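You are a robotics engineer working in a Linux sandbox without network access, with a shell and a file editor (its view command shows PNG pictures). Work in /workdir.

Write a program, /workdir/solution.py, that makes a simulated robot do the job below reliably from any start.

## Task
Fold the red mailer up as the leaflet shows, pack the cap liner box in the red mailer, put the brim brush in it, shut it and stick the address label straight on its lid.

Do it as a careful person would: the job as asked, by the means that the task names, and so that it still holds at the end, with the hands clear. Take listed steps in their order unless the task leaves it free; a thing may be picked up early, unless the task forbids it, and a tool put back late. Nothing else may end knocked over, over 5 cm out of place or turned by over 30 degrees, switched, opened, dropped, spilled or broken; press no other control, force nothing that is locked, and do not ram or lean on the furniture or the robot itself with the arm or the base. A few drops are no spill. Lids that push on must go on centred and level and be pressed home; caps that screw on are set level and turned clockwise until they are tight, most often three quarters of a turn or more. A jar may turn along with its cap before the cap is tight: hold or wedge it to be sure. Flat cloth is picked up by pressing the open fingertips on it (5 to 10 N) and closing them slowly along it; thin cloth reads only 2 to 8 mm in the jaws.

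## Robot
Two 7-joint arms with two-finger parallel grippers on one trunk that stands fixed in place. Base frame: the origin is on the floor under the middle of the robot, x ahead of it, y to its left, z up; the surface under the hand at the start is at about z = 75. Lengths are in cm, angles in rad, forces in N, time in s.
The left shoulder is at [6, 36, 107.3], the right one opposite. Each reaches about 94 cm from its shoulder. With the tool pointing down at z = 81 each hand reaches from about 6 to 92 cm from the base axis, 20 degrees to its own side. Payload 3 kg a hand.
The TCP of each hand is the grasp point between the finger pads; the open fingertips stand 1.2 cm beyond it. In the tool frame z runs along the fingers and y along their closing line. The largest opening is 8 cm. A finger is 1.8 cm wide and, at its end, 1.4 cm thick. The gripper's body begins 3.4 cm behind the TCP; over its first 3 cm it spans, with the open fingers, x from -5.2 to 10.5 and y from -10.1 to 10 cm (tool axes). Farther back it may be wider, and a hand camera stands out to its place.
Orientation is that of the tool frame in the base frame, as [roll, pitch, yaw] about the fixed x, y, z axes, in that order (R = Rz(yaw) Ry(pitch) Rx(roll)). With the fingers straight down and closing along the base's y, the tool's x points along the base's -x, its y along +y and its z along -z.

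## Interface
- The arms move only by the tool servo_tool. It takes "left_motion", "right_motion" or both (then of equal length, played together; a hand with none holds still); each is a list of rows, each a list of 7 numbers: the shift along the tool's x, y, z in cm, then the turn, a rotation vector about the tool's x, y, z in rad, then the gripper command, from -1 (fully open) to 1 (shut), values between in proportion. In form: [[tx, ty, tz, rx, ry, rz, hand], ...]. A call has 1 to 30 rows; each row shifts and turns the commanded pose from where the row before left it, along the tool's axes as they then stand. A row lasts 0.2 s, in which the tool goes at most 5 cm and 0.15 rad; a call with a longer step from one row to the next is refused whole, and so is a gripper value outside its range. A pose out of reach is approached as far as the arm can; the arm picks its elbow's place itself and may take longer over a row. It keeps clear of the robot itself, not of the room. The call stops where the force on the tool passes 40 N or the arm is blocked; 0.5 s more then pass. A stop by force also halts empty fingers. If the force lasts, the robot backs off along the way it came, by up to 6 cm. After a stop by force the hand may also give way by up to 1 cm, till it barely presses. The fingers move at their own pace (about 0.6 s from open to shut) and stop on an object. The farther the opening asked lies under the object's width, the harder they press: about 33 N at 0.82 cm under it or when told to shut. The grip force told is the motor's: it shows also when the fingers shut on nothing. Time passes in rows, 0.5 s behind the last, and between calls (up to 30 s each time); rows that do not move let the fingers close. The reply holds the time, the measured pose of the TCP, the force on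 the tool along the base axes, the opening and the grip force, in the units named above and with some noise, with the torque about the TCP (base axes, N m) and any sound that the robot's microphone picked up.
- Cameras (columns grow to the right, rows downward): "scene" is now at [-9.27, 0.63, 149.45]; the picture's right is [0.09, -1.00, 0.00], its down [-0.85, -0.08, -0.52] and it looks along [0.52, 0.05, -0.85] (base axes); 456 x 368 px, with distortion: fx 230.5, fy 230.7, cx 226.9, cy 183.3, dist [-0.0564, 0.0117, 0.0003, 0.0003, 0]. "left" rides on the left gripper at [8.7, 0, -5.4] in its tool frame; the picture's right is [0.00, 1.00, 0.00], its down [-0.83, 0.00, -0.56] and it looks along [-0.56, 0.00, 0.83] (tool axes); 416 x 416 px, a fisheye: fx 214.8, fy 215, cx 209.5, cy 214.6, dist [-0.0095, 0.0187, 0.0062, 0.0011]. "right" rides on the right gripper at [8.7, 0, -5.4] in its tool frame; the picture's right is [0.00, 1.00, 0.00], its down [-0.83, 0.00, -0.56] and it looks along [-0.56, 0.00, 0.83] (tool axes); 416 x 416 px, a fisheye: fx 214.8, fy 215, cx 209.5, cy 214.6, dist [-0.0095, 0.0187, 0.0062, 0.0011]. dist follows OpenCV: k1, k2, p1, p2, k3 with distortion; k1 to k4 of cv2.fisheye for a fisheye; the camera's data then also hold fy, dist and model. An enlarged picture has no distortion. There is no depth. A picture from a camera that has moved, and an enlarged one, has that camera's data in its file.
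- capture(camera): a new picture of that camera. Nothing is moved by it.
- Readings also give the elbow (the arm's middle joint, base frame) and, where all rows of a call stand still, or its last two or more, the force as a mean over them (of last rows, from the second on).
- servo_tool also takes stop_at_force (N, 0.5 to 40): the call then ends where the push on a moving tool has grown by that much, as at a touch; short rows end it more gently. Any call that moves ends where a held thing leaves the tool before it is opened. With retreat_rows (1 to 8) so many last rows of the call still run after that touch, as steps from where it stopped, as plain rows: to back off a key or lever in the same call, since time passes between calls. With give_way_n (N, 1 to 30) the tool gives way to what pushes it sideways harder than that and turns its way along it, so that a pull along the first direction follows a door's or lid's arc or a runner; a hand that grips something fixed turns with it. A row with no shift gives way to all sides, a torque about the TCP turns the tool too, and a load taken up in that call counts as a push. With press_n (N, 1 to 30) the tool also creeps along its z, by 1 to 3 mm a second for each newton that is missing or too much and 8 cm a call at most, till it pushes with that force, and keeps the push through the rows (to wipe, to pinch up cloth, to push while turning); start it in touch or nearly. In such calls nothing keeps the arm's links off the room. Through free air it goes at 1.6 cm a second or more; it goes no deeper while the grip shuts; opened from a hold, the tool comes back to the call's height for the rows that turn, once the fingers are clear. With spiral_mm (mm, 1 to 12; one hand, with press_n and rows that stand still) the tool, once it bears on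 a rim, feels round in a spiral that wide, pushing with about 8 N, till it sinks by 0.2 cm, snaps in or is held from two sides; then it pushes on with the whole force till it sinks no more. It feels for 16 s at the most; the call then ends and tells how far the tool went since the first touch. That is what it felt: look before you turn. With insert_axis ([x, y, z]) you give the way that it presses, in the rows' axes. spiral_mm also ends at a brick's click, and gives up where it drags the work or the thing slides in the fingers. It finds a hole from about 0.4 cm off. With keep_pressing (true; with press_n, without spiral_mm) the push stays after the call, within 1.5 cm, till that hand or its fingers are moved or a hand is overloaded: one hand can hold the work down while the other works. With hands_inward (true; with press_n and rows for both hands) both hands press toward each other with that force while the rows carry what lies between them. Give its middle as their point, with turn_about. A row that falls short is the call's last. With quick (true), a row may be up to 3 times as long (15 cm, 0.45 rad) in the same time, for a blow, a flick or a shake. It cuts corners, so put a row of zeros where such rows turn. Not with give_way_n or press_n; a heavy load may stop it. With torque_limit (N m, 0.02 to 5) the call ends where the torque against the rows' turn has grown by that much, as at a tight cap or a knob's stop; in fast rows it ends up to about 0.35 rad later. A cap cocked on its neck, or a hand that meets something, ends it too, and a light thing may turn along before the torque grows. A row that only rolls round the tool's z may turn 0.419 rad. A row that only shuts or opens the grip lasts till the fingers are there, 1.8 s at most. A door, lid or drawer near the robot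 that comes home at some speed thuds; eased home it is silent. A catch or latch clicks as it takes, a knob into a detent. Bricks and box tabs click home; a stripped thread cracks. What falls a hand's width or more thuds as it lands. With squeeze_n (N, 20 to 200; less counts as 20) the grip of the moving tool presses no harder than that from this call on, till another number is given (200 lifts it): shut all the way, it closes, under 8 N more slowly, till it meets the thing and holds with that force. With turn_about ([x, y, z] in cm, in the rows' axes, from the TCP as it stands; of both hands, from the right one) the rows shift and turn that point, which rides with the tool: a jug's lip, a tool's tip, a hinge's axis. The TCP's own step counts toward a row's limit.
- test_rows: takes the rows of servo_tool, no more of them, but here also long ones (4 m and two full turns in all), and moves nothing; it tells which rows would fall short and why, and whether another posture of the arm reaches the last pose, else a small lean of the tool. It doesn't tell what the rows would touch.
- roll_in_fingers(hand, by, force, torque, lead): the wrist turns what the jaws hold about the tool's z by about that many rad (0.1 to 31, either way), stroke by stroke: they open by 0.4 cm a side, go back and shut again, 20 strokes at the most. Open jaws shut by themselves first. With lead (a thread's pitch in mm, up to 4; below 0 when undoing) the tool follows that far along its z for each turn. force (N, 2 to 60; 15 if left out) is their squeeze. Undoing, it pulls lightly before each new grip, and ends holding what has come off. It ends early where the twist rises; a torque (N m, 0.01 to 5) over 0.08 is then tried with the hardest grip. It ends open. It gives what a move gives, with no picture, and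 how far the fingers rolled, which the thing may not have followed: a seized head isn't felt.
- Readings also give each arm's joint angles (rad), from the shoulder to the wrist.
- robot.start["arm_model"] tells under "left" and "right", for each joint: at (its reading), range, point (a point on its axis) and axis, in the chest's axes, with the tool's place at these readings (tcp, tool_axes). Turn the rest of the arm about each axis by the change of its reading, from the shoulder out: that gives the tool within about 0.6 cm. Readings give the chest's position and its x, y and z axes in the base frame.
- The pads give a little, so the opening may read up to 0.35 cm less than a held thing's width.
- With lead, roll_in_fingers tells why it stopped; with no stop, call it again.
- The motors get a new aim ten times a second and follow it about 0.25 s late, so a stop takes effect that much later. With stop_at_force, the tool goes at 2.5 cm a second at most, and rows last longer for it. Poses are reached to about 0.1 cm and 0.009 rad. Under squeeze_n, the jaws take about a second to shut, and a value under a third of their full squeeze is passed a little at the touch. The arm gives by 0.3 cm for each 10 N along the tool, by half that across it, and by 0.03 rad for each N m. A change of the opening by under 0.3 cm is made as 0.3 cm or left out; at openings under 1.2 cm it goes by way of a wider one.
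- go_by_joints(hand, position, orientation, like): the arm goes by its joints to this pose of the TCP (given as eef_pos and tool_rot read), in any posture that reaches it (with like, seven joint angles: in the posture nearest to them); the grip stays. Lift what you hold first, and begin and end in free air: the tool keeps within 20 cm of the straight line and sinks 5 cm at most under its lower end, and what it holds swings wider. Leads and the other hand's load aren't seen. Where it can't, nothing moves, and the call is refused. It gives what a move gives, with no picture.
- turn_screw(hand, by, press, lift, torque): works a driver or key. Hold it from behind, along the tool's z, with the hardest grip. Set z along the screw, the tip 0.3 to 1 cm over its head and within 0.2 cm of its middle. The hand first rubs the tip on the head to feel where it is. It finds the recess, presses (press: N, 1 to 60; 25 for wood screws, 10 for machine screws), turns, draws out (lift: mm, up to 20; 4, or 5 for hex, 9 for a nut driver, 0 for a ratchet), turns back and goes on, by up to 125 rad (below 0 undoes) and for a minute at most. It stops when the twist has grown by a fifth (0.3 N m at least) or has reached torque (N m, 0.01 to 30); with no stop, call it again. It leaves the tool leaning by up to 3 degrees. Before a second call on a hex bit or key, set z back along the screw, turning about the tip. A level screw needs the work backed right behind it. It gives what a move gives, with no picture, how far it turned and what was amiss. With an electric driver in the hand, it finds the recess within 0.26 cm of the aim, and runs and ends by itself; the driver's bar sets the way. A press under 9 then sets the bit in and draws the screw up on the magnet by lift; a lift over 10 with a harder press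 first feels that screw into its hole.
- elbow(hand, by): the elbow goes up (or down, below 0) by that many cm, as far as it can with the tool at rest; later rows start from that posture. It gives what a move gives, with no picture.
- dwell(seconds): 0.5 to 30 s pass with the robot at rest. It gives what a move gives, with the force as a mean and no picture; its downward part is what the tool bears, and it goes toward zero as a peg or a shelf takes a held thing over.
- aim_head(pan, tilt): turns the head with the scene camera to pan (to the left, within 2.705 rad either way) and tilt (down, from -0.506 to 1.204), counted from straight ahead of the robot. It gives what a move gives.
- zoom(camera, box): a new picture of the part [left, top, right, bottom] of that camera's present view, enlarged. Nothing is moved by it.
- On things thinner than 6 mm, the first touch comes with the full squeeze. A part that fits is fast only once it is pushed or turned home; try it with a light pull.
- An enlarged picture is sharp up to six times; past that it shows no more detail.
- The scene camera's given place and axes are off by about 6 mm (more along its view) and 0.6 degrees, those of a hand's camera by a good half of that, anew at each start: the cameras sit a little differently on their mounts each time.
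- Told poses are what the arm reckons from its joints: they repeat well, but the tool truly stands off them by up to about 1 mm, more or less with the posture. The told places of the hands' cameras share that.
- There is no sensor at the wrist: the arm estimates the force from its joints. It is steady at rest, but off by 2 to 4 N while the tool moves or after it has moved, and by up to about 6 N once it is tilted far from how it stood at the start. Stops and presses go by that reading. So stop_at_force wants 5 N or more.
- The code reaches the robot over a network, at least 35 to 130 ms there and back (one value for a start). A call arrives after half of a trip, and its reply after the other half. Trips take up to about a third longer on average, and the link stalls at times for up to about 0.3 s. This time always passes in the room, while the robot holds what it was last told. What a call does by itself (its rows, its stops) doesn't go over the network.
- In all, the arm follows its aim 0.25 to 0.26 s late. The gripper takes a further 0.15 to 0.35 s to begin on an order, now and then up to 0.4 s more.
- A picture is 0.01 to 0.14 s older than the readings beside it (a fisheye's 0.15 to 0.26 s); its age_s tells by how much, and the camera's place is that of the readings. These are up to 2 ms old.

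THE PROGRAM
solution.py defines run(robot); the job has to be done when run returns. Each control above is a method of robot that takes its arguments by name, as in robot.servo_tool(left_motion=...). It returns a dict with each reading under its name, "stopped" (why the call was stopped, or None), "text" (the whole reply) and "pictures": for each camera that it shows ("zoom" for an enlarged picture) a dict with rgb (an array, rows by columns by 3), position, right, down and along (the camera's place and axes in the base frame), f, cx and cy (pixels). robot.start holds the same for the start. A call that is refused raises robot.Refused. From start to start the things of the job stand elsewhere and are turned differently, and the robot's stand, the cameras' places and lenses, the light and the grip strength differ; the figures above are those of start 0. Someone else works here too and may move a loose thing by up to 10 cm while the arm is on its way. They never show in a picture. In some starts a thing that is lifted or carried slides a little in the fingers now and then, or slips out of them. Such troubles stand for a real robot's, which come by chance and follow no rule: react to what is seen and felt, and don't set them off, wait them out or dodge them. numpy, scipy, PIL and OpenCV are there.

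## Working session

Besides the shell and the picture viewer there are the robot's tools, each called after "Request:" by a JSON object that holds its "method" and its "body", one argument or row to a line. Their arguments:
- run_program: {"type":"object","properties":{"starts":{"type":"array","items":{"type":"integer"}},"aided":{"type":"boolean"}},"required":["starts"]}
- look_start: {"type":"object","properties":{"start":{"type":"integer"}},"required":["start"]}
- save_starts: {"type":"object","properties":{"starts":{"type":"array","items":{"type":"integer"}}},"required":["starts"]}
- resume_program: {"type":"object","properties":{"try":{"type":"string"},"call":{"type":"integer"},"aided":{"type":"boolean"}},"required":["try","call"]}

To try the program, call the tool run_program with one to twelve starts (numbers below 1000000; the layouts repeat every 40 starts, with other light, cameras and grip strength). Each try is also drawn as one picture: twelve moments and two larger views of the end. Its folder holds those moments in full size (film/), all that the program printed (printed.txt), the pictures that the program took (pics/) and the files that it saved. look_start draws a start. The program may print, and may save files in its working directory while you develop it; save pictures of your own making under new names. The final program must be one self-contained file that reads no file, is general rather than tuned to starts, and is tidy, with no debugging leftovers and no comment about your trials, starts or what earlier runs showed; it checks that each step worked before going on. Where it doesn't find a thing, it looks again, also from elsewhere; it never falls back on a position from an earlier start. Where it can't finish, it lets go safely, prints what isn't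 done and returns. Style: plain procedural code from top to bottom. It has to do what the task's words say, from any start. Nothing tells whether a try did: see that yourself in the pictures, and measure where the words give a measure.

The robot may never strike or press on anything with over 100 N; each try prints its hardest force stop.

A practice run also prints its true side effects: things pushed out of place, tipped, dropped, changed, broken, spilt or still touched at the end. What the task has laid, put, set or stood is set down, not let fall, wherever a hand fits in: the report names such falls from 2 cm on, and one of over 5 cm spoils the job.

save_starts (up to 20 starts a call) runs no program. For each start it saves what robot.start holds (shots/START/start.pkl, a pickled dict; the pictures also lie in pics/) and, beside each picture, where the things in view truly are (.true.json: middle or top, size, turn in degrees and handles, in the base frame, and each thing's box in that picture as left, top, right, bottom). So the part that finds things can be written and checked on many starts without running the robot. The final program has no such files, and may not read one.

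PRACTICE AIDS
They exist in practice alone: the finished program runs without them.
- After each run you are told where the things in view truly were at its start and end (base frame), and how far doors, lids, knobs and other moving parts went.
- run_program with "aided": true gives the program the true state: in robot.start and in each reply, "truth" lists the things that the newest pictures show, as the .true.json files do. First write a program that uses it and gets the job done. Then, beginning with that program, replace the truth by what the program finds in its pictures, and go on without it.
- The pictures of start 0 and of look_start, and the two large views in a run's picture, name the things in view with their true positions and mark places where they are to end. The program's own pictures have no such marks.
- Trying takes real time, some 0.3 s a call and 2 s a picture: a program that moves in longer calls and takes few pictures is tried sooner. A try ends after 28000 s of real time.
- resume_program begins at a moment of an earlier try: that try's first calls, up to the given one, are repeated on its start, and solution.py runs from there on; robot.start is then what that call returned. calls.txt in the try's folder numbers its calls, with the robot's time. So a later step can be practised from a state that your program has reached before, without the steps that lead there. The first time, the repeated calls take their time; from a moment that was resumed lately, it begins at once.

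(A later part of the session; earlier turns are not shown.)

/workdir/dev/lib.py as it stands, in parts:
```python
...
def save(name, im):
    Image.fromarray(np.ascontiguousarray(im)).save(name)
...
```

```bash
cd /workdir; cat src/b_find.py
```

```text
# ---------------------------------------------------------------- the other things

WHITE, BLUE, DARK, WOOD, BARS = (95, 95, 90), (20, 32, 70), (26, 21, 19), (74, 54, 32), (66, 66, 66)
BOARD, TABLETOP, RED, FEEDER, BRUSH_BACK = (74, 67, 54), (68, 66, 72), (50, 18, 16), (31, 33, 36), (69, 54, 38)
SHADOW = 0.77  # the share of the ground's light that is left
HUES = np.float32([[0.58, 0.58, 0.58], [1.8, 0, -1.8], [-0.8, 1.6, -0.8]]).T  # brightness, and colour with more weight


def block(length, width, top, bottom, colour, x=0.0, y=0.0):
    """A block as layers (x0, x1, y0, y1, depth under the thing's top, colour), the lowest first."""
    depths = np.linspace(bottom, top, int(np.ceil((bottom - top) / 0.3)) + 1)
    return [(x - length / 2, x + length / 2, y - width / 2, y + width / 2, depth, colour) for depth in depths]


# The ways in which each thing can lie, the usual one first: its size and its layers.
LIES = {
    "liner": [((10.5, 4.5, 1.7), block(10.5, 4.5, 0, 1.7, BLUE) + block(8.3, 4.5, 0, 0, WHITE, x=1.1)),
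              ((10.5, 4.5, 1.7), block(10.5, 4.5, 0, 1.7, BLUE))],
    "brush": [((9, 3.2, 1.8), block(8.8, 3.1, 1.0, 1.8, WOOD) + block(7.8, 2.3, 0, 1.0, DARK)),
              ((9, 3.2, 1.8), block(10.3, 4.8, 1.8, 1.8, SHADOW) + block(7.8, 2.3, 0.8, 1.8, DARK) + block(8.6, 3.1, 0, 0.8, BRUSH_BACK)),
              ((9, 1.8, 3.2), block(7.8, 1.0, 0.4, 2.8, DARK, y=0.4) + block(8.8, 0.8, 0, 3.2, WOOD, y=-0.5))],
}
LABEL = ((6, 8.5, 0), block(6, 8.5, 0, 0, WHITE) + block(4.2, 1.9, 0, 0, BARS, y=-2.45))
LABEL_CORNER = ((4, 4, 0), block(6, 8.5, 0, 0, WHITE, x=1.5, y=-2.75))  # the far left one
LABEL_ON_FEEDER = (LABEL[0], block(12, 11.8, 0.5, 7.5, FEEDER, y=4) + block(10, 0.8, 0.1, 0.1, BARS, y=-1.5) + LABEL[1])


def painted(layers, ground, spots, slope):
    """The colours seen at spots in the plane of a thing's top, by rays that run on by slope for each cm down."""
    colours = np.tile(np.float32(ground), (len(spots), 1))
    for x0, x1, y0, y1, depth, colour in layers:
        x, y = (spots + depth * slope).T
        colours[(x0 < x) & (x < x1) & (y0 < y) & (y < y1)] = colour if colour != SHADOW else SHADOW * np.float32(ground)
    return colours


def likeness(views, lie, ground, places, yaw, pitch):
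    """How like the thing (from -1 to 1) the pictures are if its top is at each of the places."""
    (length, width, _), layers = lie
    xs, ys = (np.arange(pitch / 2, size / 2 + max(0.4 * width, 1.3), pitch) for size in (length, width))
    spots = np.array([(x, y) for x in np.r_[-xs, xs] for y in np.r_[-ys, ys]])
    axes = spin([0, 0, 1], yaw)[:, :2]
    points = places[:, None] + spots @ axes.T
    total, weight = 0, 0
    for view in views:
        ray = places.mean(0) - view["frame"][:3, 3]
        pixels = project(view, points)
        clear = 1 - sample(view["blind"], pixels, 1)[..., None]
        parts = []
        for colours in (sample(view["rgb"], pixels), painted(layers, ground, spots, ray @ axes / abs(ray[2]))):
            shades = np.sqrt(colours)
            mean = ((clear * shades).sum(1, keepdims=True) + 1e-3) / (clear.sum(1, keepdims=True) + 1e-3)
            parts.append(clear * (shades / mean - 1) @ HUES)
        both, seen, meant = (np.einsum("ijk,ijk->i", parts[a], parts[b]) for a, b in ((0, 1), (0, 0), (1, 1)))
        share = clear.mean((1, 2)) ** 3
        total, weight = total + share * 2 * both / (seen + meant + 1e-6), weight + share
    return total / np.maximum(weight, 0.5)


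def match(views, lie, ground, near, reach, turn):
    """The best pose of a thing's top in the plane of the pose near, within reach and turn of it, and its likeness."""
    views = [dict(view, frame=np.linalg.inv(near) @ view["frame"]) for view in views]
    guesses, coarse = [(0, np.zeros(3), 0)], max(lie[0][1] / 6, 0.8)
    for step, twist, pitch, kept in ((coarse, 10, coarse, 8), (0.4, 4, 0.6, 1), (0.12, 1.5, 0.25, 1), (0.04, 0.5, 0.2, 1)):
        steps, turns = (size * np.arange(-(span // size), span // size + 1) for span, size in ((reach, step), (turn, twist)))
        trials = []
        for _, place, yaw in guesses:
            places = place + np.array([(x, y, 0) for x in steps for y in steps])
            for angle in yaw + turns:
                scores = likeness(views, lie, ground, places, angle, pitch)
                trials.append((scores.max(), places[scores.argmax()], angle))
        guesses, reach, turn = sorted(trials, key=lambda trial: -trial[0])[:kept], 1.1 * step, 0.9 * twist
    score, place, yaw = guesses[0]
    return near @ pose(place, spin([0, 0, 1], yaw)), score


def square_to_corner(view, T):
    """Fits the pose T of LABEL_CORNER closely to the two edges of the paper."""
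    across = np.linspace(-0.4, 0.4, 33)
    spots = np.array([(x, 1.5, 0) for x in np.linspace(-1, 2.4, 10)] + [(-1.5, y, 0) for y in np.linspace(-1.2, 1, 7)])
    normals = np.array([(0, 1, 0)] * 10 + [(-1, 0, 0)] * 7)
    effect = np.column_stack([normals[:, :2], np.cross(spots, normals)[:, 2]])
    for _ in range(3):
        green = sample(view["rgb"], project(view, apply(T, spots[:, None] + across[:, None] * normals[:, None])))[..., 1]
        fall = (green[:, :-2] - green[:, 2:]).clip(1e-3) ** 2
        (x, y, turn), *_ = np.linalg.lstsq(effect * fall.sum(1, keepdims=True), fall @ across[1:-1], rcond=None)
        T = T @ pose([x, y, 0], spin([0, 0, 1], np.degrees(turn)))
    return T


def on_board(T):
    return (np.abs(apply(np.linalg.inv(S["feeder"] @ pose([0, -5.5, 0])), T[:3, 3])[:2]) < (7.5, 16.5)).all()


def without_neighbours(view):
    """The view with the mailer left out, and with the feeder and its label counting for little."""
    red = cv2.dilate(cv2.erode(view["red"], np.ones((3, 3))), np.ones((11, 11)))
    feeder = np.zeros_like(red)
    for x, ys, zs in ((6, (-1.9, 9.9), (-7.5, 0)), (3, (-4.25, 4.25), (0, 0.4))):
        pixels = project(view, apply(S["feeder"], list(product(np.linspace(-x, x, 5), ys, zs))))
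        cv2.fillConvexPoly(feeder, cv2.convexHull(np.int32(pixels.clip(-2000, 2000))), 0.7)
    return dict(view, blind=np.maximum.reduce([view["blind"], red, feeder]))


def find(name, view, reach, turn=180):
    """Finds the liner box or the brush near where it was, however it lies, on the board or on the table."""
    near, best, view = S[name], (0, None, None), without_neighbours(view)
    for board in (on_board(near), not on_board(near)):
        for size, layers in LIES[name]:
            if best[0] < 0.78:
                guess = level(*near[:2, 3], yaw_of(near), TABLE + 0.8 * board + size[2])
                T, score = match([view], (size, layers), BOARD if board else TABLETOP, guess, reach, turn)
                say("   match", name, board, size, round(score, 2), on_board(T))  #dev
                if score > best[0] and on_board(T) == board:
                    best = (score, T, size)
    found(name, *best[:2])  #dev
    if best[0] > 0.63:
        S[name], S["size"][name] = best[1:]
    return best[0] > 0.63


def still_there(name, view, if_unseen):
    """Whether a view shows the thing where it was, as far as that matters for a grip across its width."""
    ground = BOARD if on_board(S[name]) else TABLETOP
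    fits = [match([without_neighbours(view)], lie, ground, S[name], 7, 20) for lie in LIES[name] if lie[0] == S["size"][name]]
    T, score = max(fits, key=lambda fit: fit[1])
    found(name, score, T)  #dev
    change = np.linalg.inv(S[name]) @ T
    return abs(change[0, 3]) < 1.6 and abs(change[1, 3]) < 1.3 and abs(yaw_of(change)) < 12 if score > 0.45 else if_unseen


def find_label(views, reach, turn=180):
    """Finds the label on its feeder, and by it the board that the feeder stands on."""
    T, score = match(views, LABEL_ON_FEEDER, BOARD, raised(S["feeder"], 0.18), reach, turn)
    found("label", score, T)  #dev
    if score > 0.63:
        S["feeder"] = raised(T, -0.18)
    return score > 0.63


def aside(hand):
    """A place from which a hand leaves the mailer and the board to the other one."""
    if hand == "left":
        return within_reach(hand, tool(S["mailer"][:3, 3] + [-4, 31, 26], DOWN, [1, 0, 0], np.eye(4)))
    return tool([S["edge"] + 4, S["board"] - 42, TABLE + 28], DOWN, [-1, 0, 0], np.eye(4))


def overlook(hand, place, height):
    """Looks straight down on a place with a hand's camera."""
    go(OTHER[hand], (aside(OTHER[hand]), 8))
    T = tool([place[0], place[1] + 5 * SIGN[hand], TABLE + height], DOWN, [-SIGN[hand], 0, 0], np.eye(4))
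    travel(hand, within_reach(hand, T), 8, 0)
    wait(0.5)
    return hand_view(hand)


def seek(name):
    """Looks for a thing where it was last, then from places around it. Returns the view that shows it."""
    last = S["feeder" if name == "label" else name][:3, 3]
    hand = "left" if last[1] > S["mailer"][1, 3] + 4 else "right"
    for offset, height, reach in (((0, 0, 0), 24, 12), ((-10, 0, 0), 32, 20), ((8, -SIGN[hand] * 10, 0), 32, 20)):
        view = overlook(hand, last + offset, height)
        if find_label([view, scene_view(last, 20)], reach) if name == "label" else find(name, view, reach):
            return view
    raise Unfinished(f"the {name} cannot be found")


def table_edge(views):
    """The x at which most views show a long straight edge across the table's plane."""
    xs = np.arange(25, 60, 0.1)
    points = np.stack(np.meshgrid(xs, S["mailer"][1, 3] + np.arange(-40, 30.0), TABLE, indexing="ij"), -1)[:, :, 0]
    strength = np.zeros(len(xs) - 6)
    for view in views:
        pixels = project(view, points)
        shades = np.sqrt(sample(view["rgb"], pixels))
        shades[sample(np.maximum(view["blind"], view["red"]), pixels, 1) > 0] = np.nan
        rise = np.ma.masked_invalid(shades[6:] - shades[:-6])
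        strength += np.sqrt(np.linalg.norm(np.ma.median(rise, 1).filled(0), axis=1)) * np.minimum(rise[..., 0].count(1) / 40, 1)
    return xs[3 + cv2.GaussianBlur(strength, (0, 0), 1.5).argmax()]


def survey():
    """Finds the flat blank and fits the cameras' mounts on it, then the table's edge and the other things."""
    start = S["robot"].start["pictures"]
    S.update(mailer=level(58, 15, 0), fold=dict.fromkeys(HINGES, 0.0), size={})
    S["scene"] = prepare("scene", start["scene"])
    views = [S["scene"], *(prepare(hand, start[hand]) for hand in HANDS)]
    for _ in range(3):
        weigh_pixels(views, believed())
        S["mailer"] = unpack(search_pose(views, believed(), 27, 180))[0]
        S["correction"] = dict.fromkeys(S["correction"], np.eye(4))
        views = view_from_around(0) + view_from_around(1)[:2] + view_from_around(2)[:2]
        state, share = fit_edges(views, believed(), believed(), calibrate=True)
        seen(views, state, share)  #dev
        if share > 0.88:
            break
        views = mailer_views()
    else:
        raise Unfinished("the flat mailer cannot be found")
    S["mailer"] = unpack(state)[0]
    S["edge"] = table_edge([dict(view, frame=view["frame"] @ S["correction"][view["camera"]]) for view in views])

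    S["feeder"] = level(S["edge"] + 21, S["mailer"][1, 3] - 38, 0, TABLE + 8.3)
    seek("label")
    corners = apply(S["feeder"], [(x, y, 0) for x in (-7.5, 7.5) for y in (-22, 11)])
    left = corners[np.argsort(-corners[:, 1])[:2]]
    S["board"] = np.interp([S["edge"] + 1, S["edge"] + 19], *left[np.argsort(left[:, 0])].T[:2]).max()
    for name, ahead in (("liner", 11), ("brush", 18.4)):
        S[name], S["size"][name] = S["feeder"] @ pose([0, -ahead, -5.8]), LIES[name][0][0]
    say("edge", round(S["edge"], 2), "board", round(S["board"], 1))  #dev
```

```bash
cd /workdir; cat src/d_pack.py
```

```text
# ---------------------------------------------------------------- packing

GRASP = {"liner": (3.8, 21, 3.8), "brush": (0, 0, 2.45)}  # how far off its middle, the fingers' slant, their height at release


def hand_points(opening):
    """Points on the outside of a gripper and its camera, in the tool's frame."""
    points = [(x, y, z) for x in (-2.2, 0, 2.2) for y in np.linspace(-10.2, 10.2, 11) for z in (-3.5, -6, -9)]
    points += [(x, y, z) for x in (7.4, 9.4, 11.4) for y in (-2.1, 2.1) for z in (-4.6, -8.2)]
    points += [(-5.2, y, z) for y in (-1.6, 1.6) for z in (-5, -8.5)]
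    points += [(x, s * (opening / 2 + y), z) for x in (-0.9, 0.9) for s in (-1, 1) for y, z in ((0, 1.2), (1.4, 1.2), (2.6, -2.4))]
    return np.array(points)


def obstacles(name):
    """The feeder with its bar and label, the mailer with its lid, and the brush, as (frame, size) blocks."""
    feeder, mailer = S["feeder"], S["mailer"]
    blocks = [(feeder @ pose([0, 4.0, -3.75]), (12, 11.8, 7.5)), (feeder @ pose([0, -1.5, -0.3]), (10.5, 0.9, 0.6)),
              (raised(feeder, -0.3), (6, 8.5, 1.2)),
              (mailer @ pose([0, 0, 3.2]), (17, 10.2, 6.4)), (mailer @ pose([0, 9.3, 12]), (15.6, 9, 12))]
    return blocks + [(raised(S["brush"], -S["size"]["brush"][2] / 2), S["size"]["brush"])] * (name == "liner")


def clearance(points, blocks):
    """How near the points get to any of the blocks; below 0 where they are inside."""
    nearest = np.inf
    for frame, size in blocks:
        outside = np.abs((points - frame[:3, 3]) @ frame[:3, :3]) - np.array(size) / 2
        deepest = outside.max(1).min()
        nearest = min(nearest, deepest if deepest < 0 else np.linalg.norm(outside.clip(0), axis=1).min())
    return nearest


def room(T, opening, blocks):
    """The clearance of a hand that comes in along its fingers to T."""
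    points = apply(T, hand_points(opening))
    return clearance(np.vstack([points - distance * T[:3, 2] for distance in (0, 1, 2, 3.5, 5, 8, 12)]), blocks)


def strain(hand, T):
    """Grows as a pose gets out of easy reach, or turns the hand's camera away from the robot."""
    reach = np.linalg.norm(drawn_back(T, 20)[:2, 3] - SHOULDER[hand])
    natural = unit(T[:2, 0]) @ unit([-1, -SIGN[hand]])
    return 0.02 * reach + 0.5 * max(reach - 76, 33 - reach, 0) ** 2 + 10 * max(-0.1 - natural, 0)


def set_down(name, hand):
    """The hand's pose where it lets go of a thing in the mailer."""
    s = SIGN[hand]
    return tool([s * GRASP[name][0], 0.35, GRASP[name][2]], [0, sind(7), -cosd(7)], [0, -s, 0])


def best_grasp(name, top):
    """For a thing whose top lies there: the merit, clearance, hand and pose of the grasp that keeps best clear of the rest."""
    _, width, height = S["size"][name]
    end, slant, _ = GRASP[name]
    blocks, plans = obstacles(name), []
    for flip, tilt in product((0, 180), (0, -5, 5, -10, 10)):
        lowest = (width / 2 + 2.35) * abs(sind(tilt)) + 0.9 * sind(slant)
        along, closing = np.array([[-sind(slant), 0, -cosd(slant)], [0, -1, 0]]) @ spin([1, 0, 0], tilt).T
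        tips = [end, -0.05 * tilt, max(0.25 + lowest, 0.7 if name == "liner" else 0.35) - height]
        T = tool(tips, along, closing, top @ level(0, 0, flip, 0))
        clear = room(T, width + 2, blocks)
        for hand in HANDS:
            effort = max(strain(hand, T), strain(hand, set_down(name, hand)))
            plans.append((min(clear, 1.2) - 3 * max(0.1 - clear, 0) - 0.02 * abs(tilt) - effort, clear, hand, T))
    return max(plans, key=lambda plan: plan[0])


def free_slides(name):
    """The shifts that keep a thing on its own ground and clear of the rest, each with the merit of the grasp after it."""
    top, size, slides = S[name], np.array(S["size"][name]), []
    outline = apply(top, size * np.array(list(product(np.linspace(-0.5, 0.5, 7), (-0.5, 0, 0.5), [-0.7]))))
    blocks = obstacles(name) + [(S["feeder"] @ pose([0, -5.5, -7.5]), (15, 33, 2))] * (not on_board(top))
    least = min(clearance(outline, blocks), 0.8) - 0.1
    for x, y in product(range(-9, 10, 3), range(-9, 10)):
        shift = S["feeder"][:3, :2] @ [x, y]
        goal = pose(shift) @ top
        if (goal[0, 3] > min(S["edge"] + 5, top[0, 3] - 0.5) and on_board(pose(1.5 * unit(shift + 1e-6)) @ goal) == on_board(top)
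                and clearance(np.vstack([outline + share * shift for share in (0.3, 0.6, 1)]), blocks) > least):
            slides.append((best_grasp(name, goal)[0] - 0.05 * np.hypot(x, y), shift))
    return sorted(slides, key=lambda slide: -slide[0])


def best_press(name, shift):
    """The merit, hand and pose with which the shut fingers, set on a thing's top, slide it best by shift."""
    blocks, plans = obstacles(name), []
    for hand, yaw, lean, side in product(HANDS, range(0, 360, 90), (-25, -10, 10, 25), (-1, 0, 1)):
        frame = S[name] @ level(0, side * (S["size"][name][1] / 2 - 1.4), yaw, 0)
        T = tool([-0.85 * np.sign(lean), 0, 0.85 * abs(sind(lean))], [-sind(lean), 0, -cosd(lean)], [0, -1, 0], frame)
        clear = min(room(pose(share * shift) @ T, 0, blocks) for share in (0, 0.5, 1))
        plans.append((2 * min(clear, 0.8) - 0.2 * abs(side) - 0.005 * abs(lean) - strain(hand, T), hand, T))
    return max(plans, key=lambda plan: plan[0])


def drag(name):
    """Slides a thing under the fingertips to where there is room to grip it."""
    plans = [(merit, shift, *best_press(name, shift)) for merit, shift in free_slides(name)[:24]]
    check(plans, f"there is no room to take the {name}")
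    _, shift, _, hand, T = max(plans, key=lambda plan: plan[0] + plan[2])
    say("press", name, fmt(shift), [(0, hand, round(min(room(pose(k * shift) @ T, 0, obstacles(name)) for k in (0, 0.5, 1)), 2))], fmt(T[:3, 2], 2))  #dev
    go(OTHER[hand], (aside(OTHER[hand]), 8))
    travel(hand, drawn_back(T, 12), 0, 0)
    go(hand, drawn_back(T, 1), step=2)
    bear_down(hand, T, 8)
    go(hand, pose(shift) @ aim(hand), step=0.5)
    go(hand, *[drawn_back(aim(hand), distance) for distance in (0.4, 0.9, 1.8, 12)], step=3)
    S[name] = pose(shift) @ S[name]


def plan_pick(name):
    """Finds a thing, makes room around it if need be, and returns the hand and the pose that take it."""
    for drags_left in (2, 1, 0):
        view = seek(name)
        if name == "liner":
            find("brush", view, 12)
        merit, clear, hand, T = best_grasp(name, S[name])
        say("plan", name, round(merit, 2), hand, round(clear, 2))  #dev
        if clear > 0.1 and merit > -3.5 or not drags_left:
            return hand, T
        drag(name)


def pick(name, hand, T):
    """Takes a thing across its width, after a last look at it."""
    width = S["size"][name][1]
    go(OTHER[hand], (aside(OTHER[hand]), 8))
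    travel(hand, drawn_back(T, 12), width + 2, 0)
    for distance in (12, 4):
        go(hand, drawn_back(T, distance), step=3)
        wait(0.5)
        check(still_there(name, hand_view(hand), if_unseen=distance < 5) or S["attempt"] > 2, f"the {name} has been moved")
    go(hand, T, step=1.2, stop_at_force=12, retries=0)
    go(hand, (raised(T, -0.1), width + 0.8), raised(T, -0.25))
    jaws(hand, 0, 6, squeeze_n=20)
    log("gripped", [hand])  #dev
    check(abs(S["width"][hand] - width) < 1.0, f"the {name} is not in the fingers")
    S["load"] = dict(name=name, hand=hand, way_back=[drawn_back(T, 11), T], opening=width + 2)


def place(name, hand):
    """Carries what the hand holds around the lid and over the mailer, wherever that is by then, and sets it down inside."""
    def at(distance):
        return drawn_back(set_down(name, hand), distance)

    go(hand, drawn_back(aim(hand), 3), drawn_back(aim(hand), 11), step=2)
    x, y, _ = apply(np.linalg.inv(S["mailer"]), aim(hand)[:3, 3])
    if y > 0:
        travel(hand, shifted(at(9), [np.copysign(21, x) - SIGN[hand] * GRASP[name][0], 0, 0]), 0, 9 * (abs(x) < 20))
    for _ in range(3):
        check(np.linalg.norm(at(0)[:2, 3] - SHOULDER[hand]) < 80, "the mailer is out of reach")
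        travel(hand, at(9), 0, 0)
        before = S["mailer"]
        look()
        check_load()
        if not moved_from(before, S["mailer"], 1.0, 5):
            break
    go(hand, at(8), at(1.2), step=1)
    S[name], S["load"] = S["mailer"], None
    with suppress(Setback):
        go(hand, at(0), step=0.4, stop_at_force=9, retries=0)
    log("down", [hand])  #dev
    jaws(hand, S["size"][name][1] + 0.6, 4, squeeze_n=200)
    go(hand, at(9), step=1.5)


def packed(name, hand):
    """Looks into the mailer for the liner box, or for the brush, whose dark bristles or yellow back show on it."""
    view = overlook(hand, S["mailer"][:3, 3], 24)
    T, score = max((match([view], lie, RED, raised(S["mailer"], CARD + 1.7), 3, 180) for lie in LIES["liner"]), key=lambda fit: fit[1])
    spots = apply(T, [(x, y, 0) for x in np.linspace(-4.8, 4.8, 25) for y in np.linspace(-1.9, 1.9, 11)])
    top, around = sample(view["rgb"], project(view, spots)), view["rgb"][view["red"] + view["blind"] == 0]
    dark = np.mean(top[:, 2] < 0.55 * np.percentile(top[:, 2], 92))
    blueness = np.divide(*(np.median(colours[:, 2] / (colours[:, 0] + 1e-3)) for colours in (top, around)))
    say("  packed?", name, round(score, 2), dark.round(2), round(float(blueness), 2))  #dev
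    return score > 0.6 if name == "liner" else dark > 0.36 or blueness < 0.67


def pack(name):
    bring(spot("erect"), 4, 15)
    if on_board(S[name]) or not packed(name, "left"):
        hand, T = plan_pick(name)
        pick(name, hand, T)
        place(name, hand)
        check(packed(name, hand), f"the {name} is not in the mailer")
    park(*HANDS)
    look()


# ---------------------------------------------------------------- the label

def nipping(frame, y, z, pitch=32):
    """Fingertips at (0, y, z) of frame, pointing along its y and down, one above the other."""
    return tool([0, y, z], [0, cosd(pitch), -sind(pitch)], [0, -sind(pitch), -cosd(pitch)], frame)


def facing_robot(T, height):
    """Straight down over the place of T, the camera toward the robot."""
    return tool([*T[:2, 3], TABLE + height], DOWN, [0, 1, 0], np.eye(4))


def take_label(pitch=50):
    """Lifts the end that stands out from the feeder, pinches it and peels the label off."""
    def under(angle, opening):
        end = nipping(S["feeder"], -1.95 - 2.3 * cosd(angle), 2.3 * sind(angle), pitch)
        return end @ pose([0, -opening / 2, 1.36]), opening

    from_above = seek("label")
    before, above = S["feeder"], nipping(S["feeder"], -6, 11, pitch)
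    go("right", (risen("right", 24), 4), facing_robot(above, 22))
    go_in_posture("right", above, ELBOW_OUT)
    go("right", above, nipping(S["feeder"], -4.5, 4, pitch))
    wait(0.5)
    check(find_label([from_above, hand_view("right")], 1.5, 0) and not moved_from(before, S["feeder"], 0.7, 4),
          "the feeder has been moved")
    go("right", nipping(S["feeder"], -4.5, -0.3, pitch), under(-10, 4), step=1)
    go("right", *[under(a, np.interp(a, [0, pitch], [4, 1.2])) for a in np.linspace(0, pitch, 5)], step=0.5)
    go("right", (under(pitch, 0)[0], 0), (under(pitch, 0)[0], 0))
    log("nipped", ["right"])  #dev
    go("right", *[nipping(S["feeder"], y, z, pitch) for y, z in ((-2.4, 1.4), (-2.2, 2.5), (-1.9, 4), (-1.9, 6))], step=0.6)
    go("right", nipping(S["feeder"], -4, 14, pitch), step=2)
    log("peeled", ["right"])  #dev
    wait(0.5)
    check(not find_label([hand_view("right"), scene_view(before[:3, 3], 14)], 1.5, 0), "the label has stayed on the feeder")
    S["load"] = dict(name="label", hand="right", way_back=[facing_robot(above, 22), above, nipping(before, -2.4, 1.4, pitch)], opening=1.2)


def label_place():
    return S["mailer"] @ pose([2.7, 0, 6.4])


def dab(x, y, z):
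    """The left hand's shut fingers, leaning away from the right hand, with their lowest edge at a point."""
    out = unit([-1, 1, 0])
    return tool([x, y, z + 0.41 + 0.035 * (y - 3)], -out * sind(28) - [0, 0, cosd(28)], [out[1], -out[0], 0])


def label_slide(height):
    """How the label, held at that height over its place, has slid in the fingers: a pose in the tool's frame."""
    travel("left", drawn_back(dab(0, 3, 12), 8), 8, 2)
    wait(0.5)
    corner = label_place() @ pose([0, 4.25, height], spin([1, 0, 0], -37)) @ pose([-1.5, -1.3, 0])
    view = hand_view("left")
    T, score = match([view], LABEL_CORNER, RED, corner, 2.5, 20)
    T = square_to_corner(view, T) if score > 0.6 else corner
    say("  slide", round(score, 2), fmt((np.linalg.inv(corner) @ T)[:2, 3], 2), round(yaw_of(np.linalg.inv(corner) @ T), 1))  #dev
    if not moved_from(corner, T, 0.5, 3):
        return np.eye(4)
    return np.linalg.inv(aim("right")) @ T @ np.linalg.inv(corner) @ aim("right")


def lay_label():
    """Rolls the label onto the lid from its far end, pins it and lets go."""
    def laid(length):
        free = 7 - length
        slope = 32 + 5 * free / 7
        return nipping(label_place(), 4.25 - length - free * cosd(slope), free * sind(slope))

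    for _ in range(3):
        move({"right": [raised(laid(0), 7)], "left": [parked("left")]}, step=3)
        before = S["mailer"]
        look()
        if not moved_from(before, S["mailer"], 1.0, 5):
            break
    go("right", raised(laid(0), 2.2), step=2)
    back = np.linalg.inv(label_slide(2.2))
    go("right", raised(laid(0), 2) @ back, *[laid(length) @ back for length in (0, 1.5, 3, 4.5)], step=0.4)
    S["load"] = None
    go("left", (drawn_back(dab(2.2, 3, 7.4), 3), 0), dab(2.2, 3, 7.4), step=2)
    go("left", dab(2.2, 3, 6.0), step=0.3)
    log("pin")  #dev
    held = aim("right")
    go("right", (shifted(held, [0, 0.3, 0.5]), 1.2))
    go("right", shifted(held, [0, -3.5, 0.5]), step=0.4)
    go("right", shifted(held, [8, -6, 8]))


def press_label():
    travel("left", dab(2.7, 3.6, 7.2), 0, 0)
    for y in (3.6, 2.2, 0.8, -0.6, -2, -3.2):
        go("left", raised(aim("left"), 1.2), *[dab(2.7, y, z) for z in (7.2, 6.8, 6.55, 6.35, 6.2, 6.0)], step=1)
    lift_off("left", 6)
    park(*HANDS)


def label_on_lid():
    """Where the label lies relative to its place on the lid, or None."""
    views = look()
    T, score = match(views, LABEL, RED, raised(label_place(), 0.2), 4, 20)
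    found("label", score, T)  #dev
    return np.linalg.inv(label_place()) @ T if score > 0.25 else None


def apply_label():
    if not loaded("right") and label_on_lid() is None:
        take_label()
    if loaded("right"):
        lay_label()
    press_label()
    error = label_on_lid()
    check(error is not None, "the label is not on the lid")
    if abs(yaw_of(error)) > 6 or abs(error[1, 3]) > 1.2:
        raise Unfinished("the label has gone on askew")


# ---------------------------------------------------------------- the job

def free_hand(hand, keep_label):
    """Lets go and draws the hand out along its fingers. What it carries goes back first."""
    S["aim"][hand] = S["at"][hand]
    opening = min(S["width"][hand] + 1.5, 8)
    if loaded(hand) and not (keep_label and S["load"]["name"] == "label"):
        load, S["load"] = S["load"], None
        if S["width"][hand] > 1 or load["name"] == "label":
            go(hand, drawn_back(aim(hand), 6), step=2)
            travel(hand, load["way_back"][0], 0, 5)
            go(hand, *load["way_back"][1:], step=1.2)
            opening = load["opening"]
        else:
            S[load["name"]] = level(*aim(hand)[:2, 3], 0)
    jaws(hand, opening, 3, squeeze_n=200)
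    go(hand, drawn_back(aim(hand), 7), step=1.5)


def clear_hands(keep_label):
    """Frees both hands, lifts them and unwinds the arms."""
    for action in (lambda hand: free_hand(hand, keep_label), lambda hand: go(hand, risen(hand, 30))):
        for hand in sorted(HANDS, key=lambda hand: S["opening"][hand] == 0):
            try:
                action(hand)
            except (Setback, S["robot"].Refused) as trouble:
                print(f"The {hand} hand is held up: {trouble}.")
    for hand in HANDS:
        T = aside(hand) if hand == "left" else within_reach(hand, tool([55, -30, TABLE + 32], DOWN, [0, 1, 0], np.eye(4)))
        go_in_posture(hand, facing_robot(T, 34), ELBOW_UP)


UPRIGHT = (76, 104)
STEPS = [  # what is to be done, how, and the range of angles in which it leaves hinges
    ("stand the front and back walls upright", crease_walls, {"front": UPRIGHT, "back": UPRIGHT}),
    ("fold the right ears in", prepare_right, {"right front ear": (60, 110), "right back ear": (60, 110), "right outer": (12, 100)}),
    ("roll the left wall over its ears", erect_left, {"left outer": (82, 100), "left inner": (60, 120)}),
    ("roll the right wall over its ears", erect_right, {"right outer": (82, 100), "right inner": (60, 120), "right wing": UPRIGHT}),
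    ("fold the lid's wings in", fold_left_wing, {"left wing": UPRIGHT}),
    ("crease the tuck flap", bend_lid_back, {"lid": (-80, -35), "tuck": (35, 80)}),
    ("pack the cap liner box", lambda: pack("liner"), {}),
    ("put the brim brush in", lambda: pack("brush"), {}),
    ("shut the mailer", shut_lid, {"lid": (77, 105)}),
    ("stick the label on", apply_label, {}),
]


def carry_out(what, step, result):
    """Does a step and checks it; after a setback, clears the hands, looks afresh and tries again."""
    for attempt in range(7):
        S["attempt"] = attempt
        try:
            if attempt or any(S["wound"].values()):
                clear_hands(keep_label=True)
                if attempt:
                    find_mailer()
                park(*HANDS)
                look()
            say("==", what, attempt, S["last"]["time"])  #dev
            if not (result and folded(result)):
                step()
            check(folded(result), "the card has not stayed as it was folded")
            return
        except (Setback, S["robot"].Refused) as trouble:
            print(f"Setback in trying to {what}: {trouble}.")
            setback(trouble)  #dev
    raise Unfinished("too many setbacks")


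def run(robot):
    S.update(robot=robot, at={}, force={}, width={}, elbow={}, wound={}, clicks=0, load=None, tipped=False,
             correction=dict.fromkeys((*HANDS, "scene"), np.eye(4)))
    read(robot.start)
    S.update(aim=dict(S["at"]), opening=dict(S["width"]))
    remaining = list(STEPS)
    try:
        survey()
        while remaining:
            carry_out(*remaining[0])
            remaining.pop(0)
        print("The mailer is folded, packed, shut and labelled.")
    except (Setback, Unfinished, robot.Refused) as trouble:
        clear_hands(keep_label=False)
        print(f"Stopped: {trouble}. Not done: {'; '.join(step[0] for step in remaining)}.")
        setback(trouble)  #dev
```

```bash
cd /workdir; ls runs/110_start238 runs/110_start238/pics | tail -40; ls runs/110_start240/pics | tail -30; cat dev/t204.py; cat dev/sheet.py
```

```text
375_zoom.json
375_zoom.png
386_left.json
386_left.png
387_right.json
387_right.png
388_zoom.json
388_zoom.png
392_right.json
392_right.png
397_left.json
397_left.png
400_left.json
400_left.png
411_left.json
411_left.png
412_right.json
412_right.png
413_zoom.json
413_zoom.png
425_left.json
425_left.png
426_right.json
426_right.png
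427_zoom.json
427_zoom.png
430_left.json
430_left.png
431_right.json
431_right.png
432_zoom.json
432_zoom.png
436_left.json
436_left.png
440_right.json
440_right.png
445_right.json
445_right.png
449_right.json
449_right.png
769_right.json
769_right.png
770_zoom.json
770_zoom.png
774_right.json
774_right.png
779_left.json
779_left.png
782_left.json
782_left.png
798_left.json
798_left.png
799_right.json
799_right.png
800_zoom.json
800_zoom.png
803_left.json
803_left.png
804_right.json
804_right.png
805_zoom.json
805_zoom.png
810_right.json
810_right.png
820_right.json
820_right.png
824_right.json
824_right.png
828_right.json
828_right.png
from rp import *
import json
def pv(f):
    p=json.load(open(f+'.json')); p['rgb']=cv2.imread(f+'.png')[...,::-1].copy()
    F=g['pose'](p['position'],np.column_stack([p[k] for k in('right','down','along')]))
    cam=g['pose']([8.7,0,-5.4],np.array([[0,1,0],[-.828,0,-.561],[-.561,0,.828]]).T)
    S.update(at={'right':F@np.linalg.inv(cam),'left':g['pose']([50,80,130])},width={'left':8,'right':8},elbow={'left':np.array([0,60,140.]),'right':np.array([0,-36,140.])})
    return g['prepare']('right',p)
S['correction']={c:np.eye(4) for c in('left','right','scene')}
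g['say']=print; g['found']=lambda *a:None
V=[pv(f'../runs/099_start204/pics/{n}_right') for n in(386,390,395)]
S['feeder']=g['level'](63.6,-12.3,-90,83.3); print(g['find_label'](V,3,20),S['feeder'][:3,3],g['yaw_of'](S['feeder']))
for v,r in zip(V,(12,20,20)):
    S['liner']=g['level'](52.6,-13,-90,77.5); S['size']={}
    t=time.time(); print(g['find']('liner',v,r),S['liner'][:3,3],g['yaw_of'](S['liner']),time.time()-t)
import sys,glob,json,os,numpy as np
from PIL import Image,ImageDraw
run=sys.argv[1]
ds=sorted(glob.glob(f'/workdir/runs/{run}_start*'))
W=240
sheet=Image.new('RGB',(W*6,W*((len(ds)+2)//3)))
for i,d in enumerate(ds):
    js=sorted(glob.glob(d+'/pics/*.json'))
    zs=[j for j in js if 'zoom' in j]
    cand=[]
    for j in js:
        if 'zoom' in j or 'scene' in j: continue
        c=json.load(open(j))
        al=np.array(c['along']); p=np.array(c['position'])
        cand.append((j,p,al))
    if i==0 and len(sys.argv)>2:
        for j,p,al in cand[-45:]: print(os.path.basename(j),p.round(1),al.round(2))
    top=[x for x in cand if abs(x[1][2]-105.5)<0.6 and x[2][2]<-0.8]
    last=json.load(open(js[-2] if "zoom" not in js[-2] else js[-4]))
    top=[x for x in top if x[1][1]>-3 and x[1][1]<45]
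    a=Image.open(top[-1][0][:-4]+'png').convert('RGB') if top else Image.new('RGB',(W,W))
    a=a.crop((128,50,288,210)).resize((W,W))
    b=Image.open(zs[-1][:-4]+'png').convert('RGB'); w,h=b.size
    b=b.crop((w*.22,h*.22,w*.78,h*.78)).resize((W,W))
    for k,im in enumerate((a,b)):
        x=np.asarray(im).astype(float); x=(x/np.percentile(x,99)).clip(0,1)**.8*255
        sheet.paste(Image.fromarray(x.astype('uint8')),((i%3*2+k)*W,i//3*W))
    ImageDraw.Draw(sheet).text((i%3*2*W+3,i//3*W+3),d.split('start')[1]+' '+(os.path.basename(top[-1][0]) if top else ''),fill=(255,255,0))
sheet.save('/workdir/dev/sheet.png')
```

```bash
cd /workdir; python - <<'E'
from PIL import Image
fs=['238/pics/436_left','238/pics/440_right','238/pics/445_right','238/pics/449_right','240/pics/810_right','240/pics/820_right','240/pics/824_right','240/pics/828_right']
S=Image.new('RGB',(416*4,416*2))
for i,f in enumerate(fs):
    S.paste(Image.open('runs/110_start'+f+'.png').convert('RGB'),(i%4*416,i//4*416))
S.save('dev/v.png')
E
ls runs/110_start238 runs/110_start240; tail -70 runs/110_start238/calls.txt | cut -c1-200
```

```text
runs/110_start238:
calls.txt
film
film.png
pics
printed.txt
solution.py

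runs/110_start240:
calls.txt
film
film.png
pics
printed.txt
solution.py
340 568.0 s dwell
341 568.0 s capture
342 568.1 s capture
343 568.2 s zoom
344 570.0 s servo_tool
345 571.8 s servo_tool
346 572.9 s dwell
347 573.0 s capture
348 579.1 s servo_tool
349 583.5 s servo_tool
350 584.3 s servo_tool
351 585.3 s dwell
352 585.4 s capture
353 587.3 s servo_tool
354 588.4 s dwell
355 588.5 s capture
356 591.3 s servo_tool
357 592.8 s servo_tool
358 595.2 s servo_tool
359 597.3 s servo_tool
360 598.8 s dwell
361 599.6 s servo_tool
362 601.2 s servo_tool
363 603.5 s servo_tool
364 604.6 s dwell
365 604.7 s capture
366 604.8 s capture
367 604.9 s zoom
368 607.2 s servo_tool
369 608.8 s servo_tool
370 610.4 s servo_tool
371 612.0 s servo_tool
372 613.2 s servo_tool
373 614.0 s servo_tool
374 616.4 s go_by_joints
375 619.8 s go_by_joints
376 622.6 s servo_tool
377 623.7 s dwell
378 623.8 s capture
379 623.9 s capture
380 624.0 s zoom
381 632.0 s servo_tool
382 633.1 s dwell
383 633.2 s capture
384 633.3 s capture
385 633.4 s zoom
386 637.8 s servo_tool
387 640.0 s servo_tool
388 641.2 s dwell
389 641.3 s capture
390 644.9 s servo_tool
391 650.2 s servo_tool
392 651.3 s dwell
393 651.4 s capture
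394 657.7 s servo_tool
395 659.6 s servo_tool
396 660.7 s dwell
397 660.8 s capture
398 677.8 s servo_tool
399 680.5 s servo_tool
400 681.6 s dwell
401 681.6 s capture
402 699.1 s servo_tool
403 700.7 s servo_tool
404 701.8 s servo_tool
405 703.4 s servo_tool
406 704.2 s servo_tool
407 705.0 s servo_tool
408 707.8 s go_by_joints
409 710.6 s go_by_joints
```

View /workdir/dev/v.png

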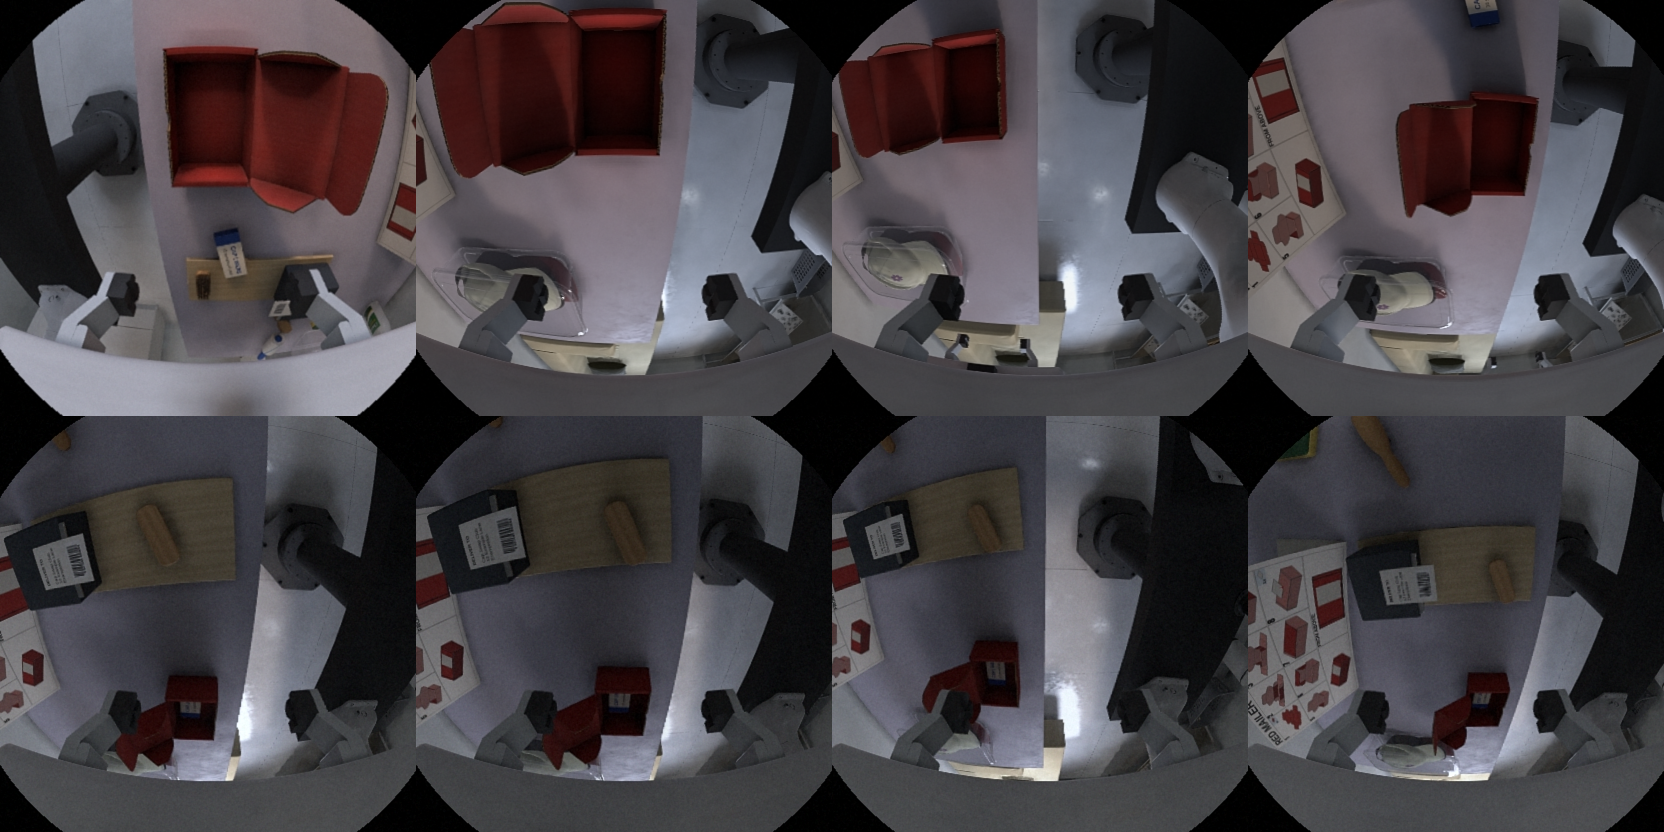

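```bash
cd /workdir/dev; cat rp.py | head -60; cat wu2.py; cat ../src/z_dev.py; cat induce.py
```

```text
"""views from a tape, with the calibration of that run"""
from vt import *
import time
g=load(('a_core.py','b_see.py','b_find.py','c_fold.py','d_pack.py','z_dev.py')); S=g['S']
_t={}
def tape(run):
    if run not in _t:
        T=[]; f=open(glob.glob(f'/workdir/runs/{run}*/tape.pkl')[0],'rb')
        while 1:
            try: T.append(pickle.load(f))
            except EOFError: break
        _t.clear(); _t[run]=T
    return _t[run]
def upto(run,i):
    g['TRUTH'].clear()
    for n,k,r in tape(run)[:i+1]:
        g['take_truth'](r)
        if 'left_eef_pos' in r: last=r
    S.update(at={},force={},width={},elbow={},wound={},clicks=0); g['read'](last)
def view(run,i):
    upto(run,i); n,k,r=tape(run)[i]; p=dict(list(r['pictures'].values())[0]); p['rgb']=cv2.imdecode(p['rgb'],1)
    return g['prepare'](k['camera'],p)
def calibrate(run):
    S['correction']={c:np.eye(4) for c in('left','right','scene')}
    idx=[i for i,(n,k,r) in enumerate(tape(run)[:16]) if n=='capture' or n=='zoom' and i<7]
    V=[view(run,i) for i in idx]; T=g['true_state'](); g['fit_edges'](V,T,T,True)
def ortho(v,F,half,cell):
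    a=np.arange(-half,half,cell); Y,X=np.meshgrid(-a,a,indexing='ij')
    px=g['project'](v,g['apply'](F,np.stack([X,Y,0*X],-1))); im=g['sample'](v['rgb'],px); b=g['sample'](v['blind'],px,1)
    im=(255*(im/255.)**.55).astype(np.uint8); im[b>.5]//=3
    return im
from rp import *
O=pickle.load(open('/tmp/wu.pkl','rb')); g['say']=lambda *a:None; R=[]; g['found']=lambda n,s,T:R.append((s,T))
c={}
for o in O:
    c[o['run']]=c.get(o['run'],0)+1
    if o['run'].startswith('098') or o['ang']>28: continue
    S['feeder']=o['feeder']; S['size']={}; S['brush']=g['pose']([3,-4,0])@o['B']@g['level'](0,0,30,0)
    g['find']('brush',o['v'],12); s,T=R[-1]; D=np.linalg.inv(o['B'])@T
    lie=g['LIES']['brush'][1]; s2=g['match']([g['without_neighbours'](o['v'])],lie,g['BOARD'] if o['B'][2,3]>77 else g['TABLETOP'],o['B'],1,10)[1]
    print(o['run'],o['i'],f"a{o['ang']:.0f} d{o['dist']:.0f}",round(s,2),D[:3,3].round(2),round(g['yaw_of'](D)),'at truth',round(s2,2))


# ---------------------------------------------------------------- development only
import pickle
SHORT = {"front wall": "front", "back wall": "back", "lid": "lid", "tuck flap": "tuck"}
for _h in HANDS:
    SHORT.update({f"{_h} lid wing": _h + " wing", f"{_h} front ear": _h + " front ear", f"{_h} back ear": _h + " back ear",
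                  f"{_h} outer wall": _h + " outer", f"{_h} wall top": _h + " top", f"{_h} inner wall": _h + " inner"})
ABB = {"front": "F", "back": "B", "lid": "lid", "tuck": "tuck"}
for _h in HANDS:
    ABB.update({f"{_h} {a}": _h[0].upper() + b for a, b in (("wing", "w"), ("front ear", "f"), ("back ear", "b"), ("outer", "o"), ("top", "t"), ("inner", "i"))})
NAMES = {"liner": "cap liner box", "brush": "brim brush", "label": "address label"}
TRUTH = {}


def say(*a):
    with open("log.txt", "a") as f: print(*a, file=f)


def fmt(v, n=1):
    return "[" + ",".join(f"{x:.{n}f}" for x in np.ravel(v)) + "]"


def take_truth(r):
    for t in r.get("truth") or []: TRUTH[t["name"]] = t


def true_folds():
    return {v: TRUTH["red mailer " + k]["now"] for k, v in SHORT.items() if "red mailer " + k in TRUTH}


def true_mailer():
    m = TRUTH["red mailer"]
    return level(*m["centre"][:2], m["yaw"])


def true_thing(k):
    t = TRUTH[NAMES[k]]
    return level(*t["centre"][:2], t["yaw"], np.mean(t["foot_top_z"]) if k == "label" else t["foot_top_z"][1])


def heard(r):
    take_truth(r)
    for line in r["text"].split("\n"):
        if "click" in line or "thud" in line or "crack" in line: say("  >>", S["call"], line[:80])
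    for k in r:
        if k.startswith(("left hand", "right hand")): say("  !!", S["call"], k, r[k][:110])
    if r["stopped"]: say("  STOP", S["call"], r["stopped"][:110])
    with open("track.txt", "a") as f:
        print(r["time"], *[x for h in HANDS for x in r[h + "_joint angles"]], file=f)


def log(tag, hands=HANDS):
    r = S["last"]; take_truth(r); Fi = np.linalg.inv(S["mailer"])
    s = f"[{tag}] #{S.get('call')} "
    for h in hands:
        s += f"{h[0].upper()}{fmt((Fi @ S['at'][h] @ [0, 0, 1.2, 1])[:3])} f{fmt(Fi[:3, :3] @ S['force'][h], 0)} w{S['width'][h]} "
    if "red mailer" in TRUTH:
        D = Fi @ true_mailer(); m = TRUTH["red mailer"]
        s += f"d{fmt(D[:2, 3], 2)}{yaw_of(D):.1f} " + (f"tilt{m['tilt']} " if (m.get("tilt") or 0) > 1 else "")
        now = true_folds(); old = S.setdefault("logged", {})
            if abs(v - old.get(k, 0)) > 1.5: s += f"{ABB[k]}={v:.0f} "; old[k] = v
    say(s)


def true_state():
    f = dict.fromkeys(HINGES, 0); f.update(true_folds()); M = true_mailer()
    return np.r_[M[:2, 3], yaw_of(M), [f[k] for k in HINGES]]


def seen(views, state, share):
    take_truth(S["last"]); old = S.setdefault("logged", {}); s = f"  look #{S.get('call')} q{share:.2f} "
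    now = dict(zip(HINGES, state[3:]))
    if "red mailer" in TRUTH:
        d = state - true_state(); d[2] = (d[2] + 180) % 360 - 180; now = true_folds(); err = dict(zip(HINGES, d[3:]))
        s += f"e{fmt(d[:2], 1)}{d[2]:.0f} "
    else:
        err = dict.fromkeys(HINGES, 0); s += fmt(state[:3], 1) + " "
        bad = abs(err[k]) > (4 if k in ("back", "lid") else 15 if k.endswith(("top", "inner")) else 8)
        if abs(v - old.get(k, 0)) > 4 or bad: s += f"{ABB[k]}={v:.0f}" + (f"({err[k]:+.0f}) " if bad else " "); old[k] = v
    say(s)


def found(name, score, T):
    s = f"  found #{S.get('call')} {name} q{score:.2f} "
    if T is not None:
        D = np.linalg.inv(true_thing(name)) @ T if NAMES[name] in TRUTH else T
        s += f"{fmt(D[:3, 3], 2)}{yaw_of(D):.1f}"
    say(s)


def setback(trouble):
    import traceback
    say(f"SETBACK #{S.get('call')}", str(trouble)[:90], " < ".join(f"{f.name}:{f.lineno}" for f in traceback.extract_tb(trouble.__traceback__)[::-1][1:5]))
    if "red mailer" in TRUTH: log("state")


class Tape:
    """records the replies; replays those of an earlier try up to the resumed call"""
    def __init__(s, robot, path=None, upto=0):
        s.robot, s.Refused, s.old, s.n, s.upto = robot, robot.Refused, [], 0, upto
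        if path:
            import glob
            with open(glob.glob(f"/workdir/runs/{path}*/tape.pkl")[0], "rb") as f:
                for _ in range(upto + 1): s.old.append(pickle.load(f))
        s.out = open("tape.pkl", "wb")
        s.start = s.pass_on("start", {}, lambda: robot.start)

    def pass_on(s, name, kw, call):
        if s.old:
            was, _, reply = s.old.pop(0)
            assert was == name, (s.n, was, name)
            for p in (reply.get("pictures") or {}).values(): p["rgb"] = cv2.imdecode(p["rgb"], 1)
            if not s.old: say("--- resumed")
        else:
            reply = call()
        take_truth(reply)
        copy = dict(reply); copy["pictures"] = {k: dict(p, rgb=cv2.imencode(".png", p["rgb"])[1]) for k, p in (reply.get("pictures") or {}).items()}
        pickle.dump((name, kw, copy), s.out); s.out.flush(); S["call"] = s.n; s.n += 1
        return reply

    def __getattr__(s, name):
        return lambda **kw: s.pass_on(name, kw, lambda: getattr(s.robot, name)(**kw))


REPLAY = (None, 0)
_run = run


def run(robot):
    _run(Tape(robot, *REPLAY))
    if "red mailer" in TRUTH:
        for k in NAMES:
            D = np.linalg.inv(true_mailer()) @ true_thing(k); say("END", k, fmt(D[:3, 3], 2), round(yaw_of(D), 1))
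        say("END", " ".join(f"{ABB[k]}={v:.0f}" for k, v in true_folds().items()))

# induced troubles: PUSH = {name: shift in the feeder's frame}, DROP = {name: [(x, y, yaw), ...] in the mailer's frame}
_pack, _place = pack, place
def pack(name):
    if name in PUSH:
        shift = S["feeder"][:3, :2] @ PUSH.pop(name); seek(name); old = S[name]
        _, hand, T = best_press(name, shift)
        go(OTHER[hand], (aside(OTHER[hand]), 8)); travel(hand, drawn_back(T, 12), 0, 0); go(hand, drawn_back(T, 1), step=2)
        bear_down(hand, T, 8); go(hand, pose(shift) @ aim(hand), step=0.5)
        go(hand, *[drawn_back(aim(hand), d) for d in (0.4, 0.9, 1.8, 12)], step=3); park(*HANDS)
        say("PUSHED", name, fmt(apply(np.linalg.inv(S["feeder"]), true_thing(name)[:3, 3])))
    _pack(name)
def place(name, hand):
    if not DROP.get(name): return _place(name, hand)
    x, y, yaw = DROP[name].pop(0)
    go(hand, drawn_back(aim(hand), 3), drawn_back(aim(hand), 11), step=2)
    travel(hand, S["mailer"] @ level(x, y, yaw, 0) @ np.linalg.inv(S["mailer"]) @ drawn_back(set_down(name, hand), 9), 0, 0)
    load, S["load"] = S["load"], None
    jaws(hand, 8, 4); jaws(hand, 0, 4); S["load"] = load; wait(1)
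    D = np.linalg.inv(true_mailer()) @ true_thing(name); say("DROPPED", name, fmt(D[:3, 3]), round(yaw_of(D)), TRUTH[NAMES[name]].get("tilt"))
    check_load()
del STEPS[-2:]
```

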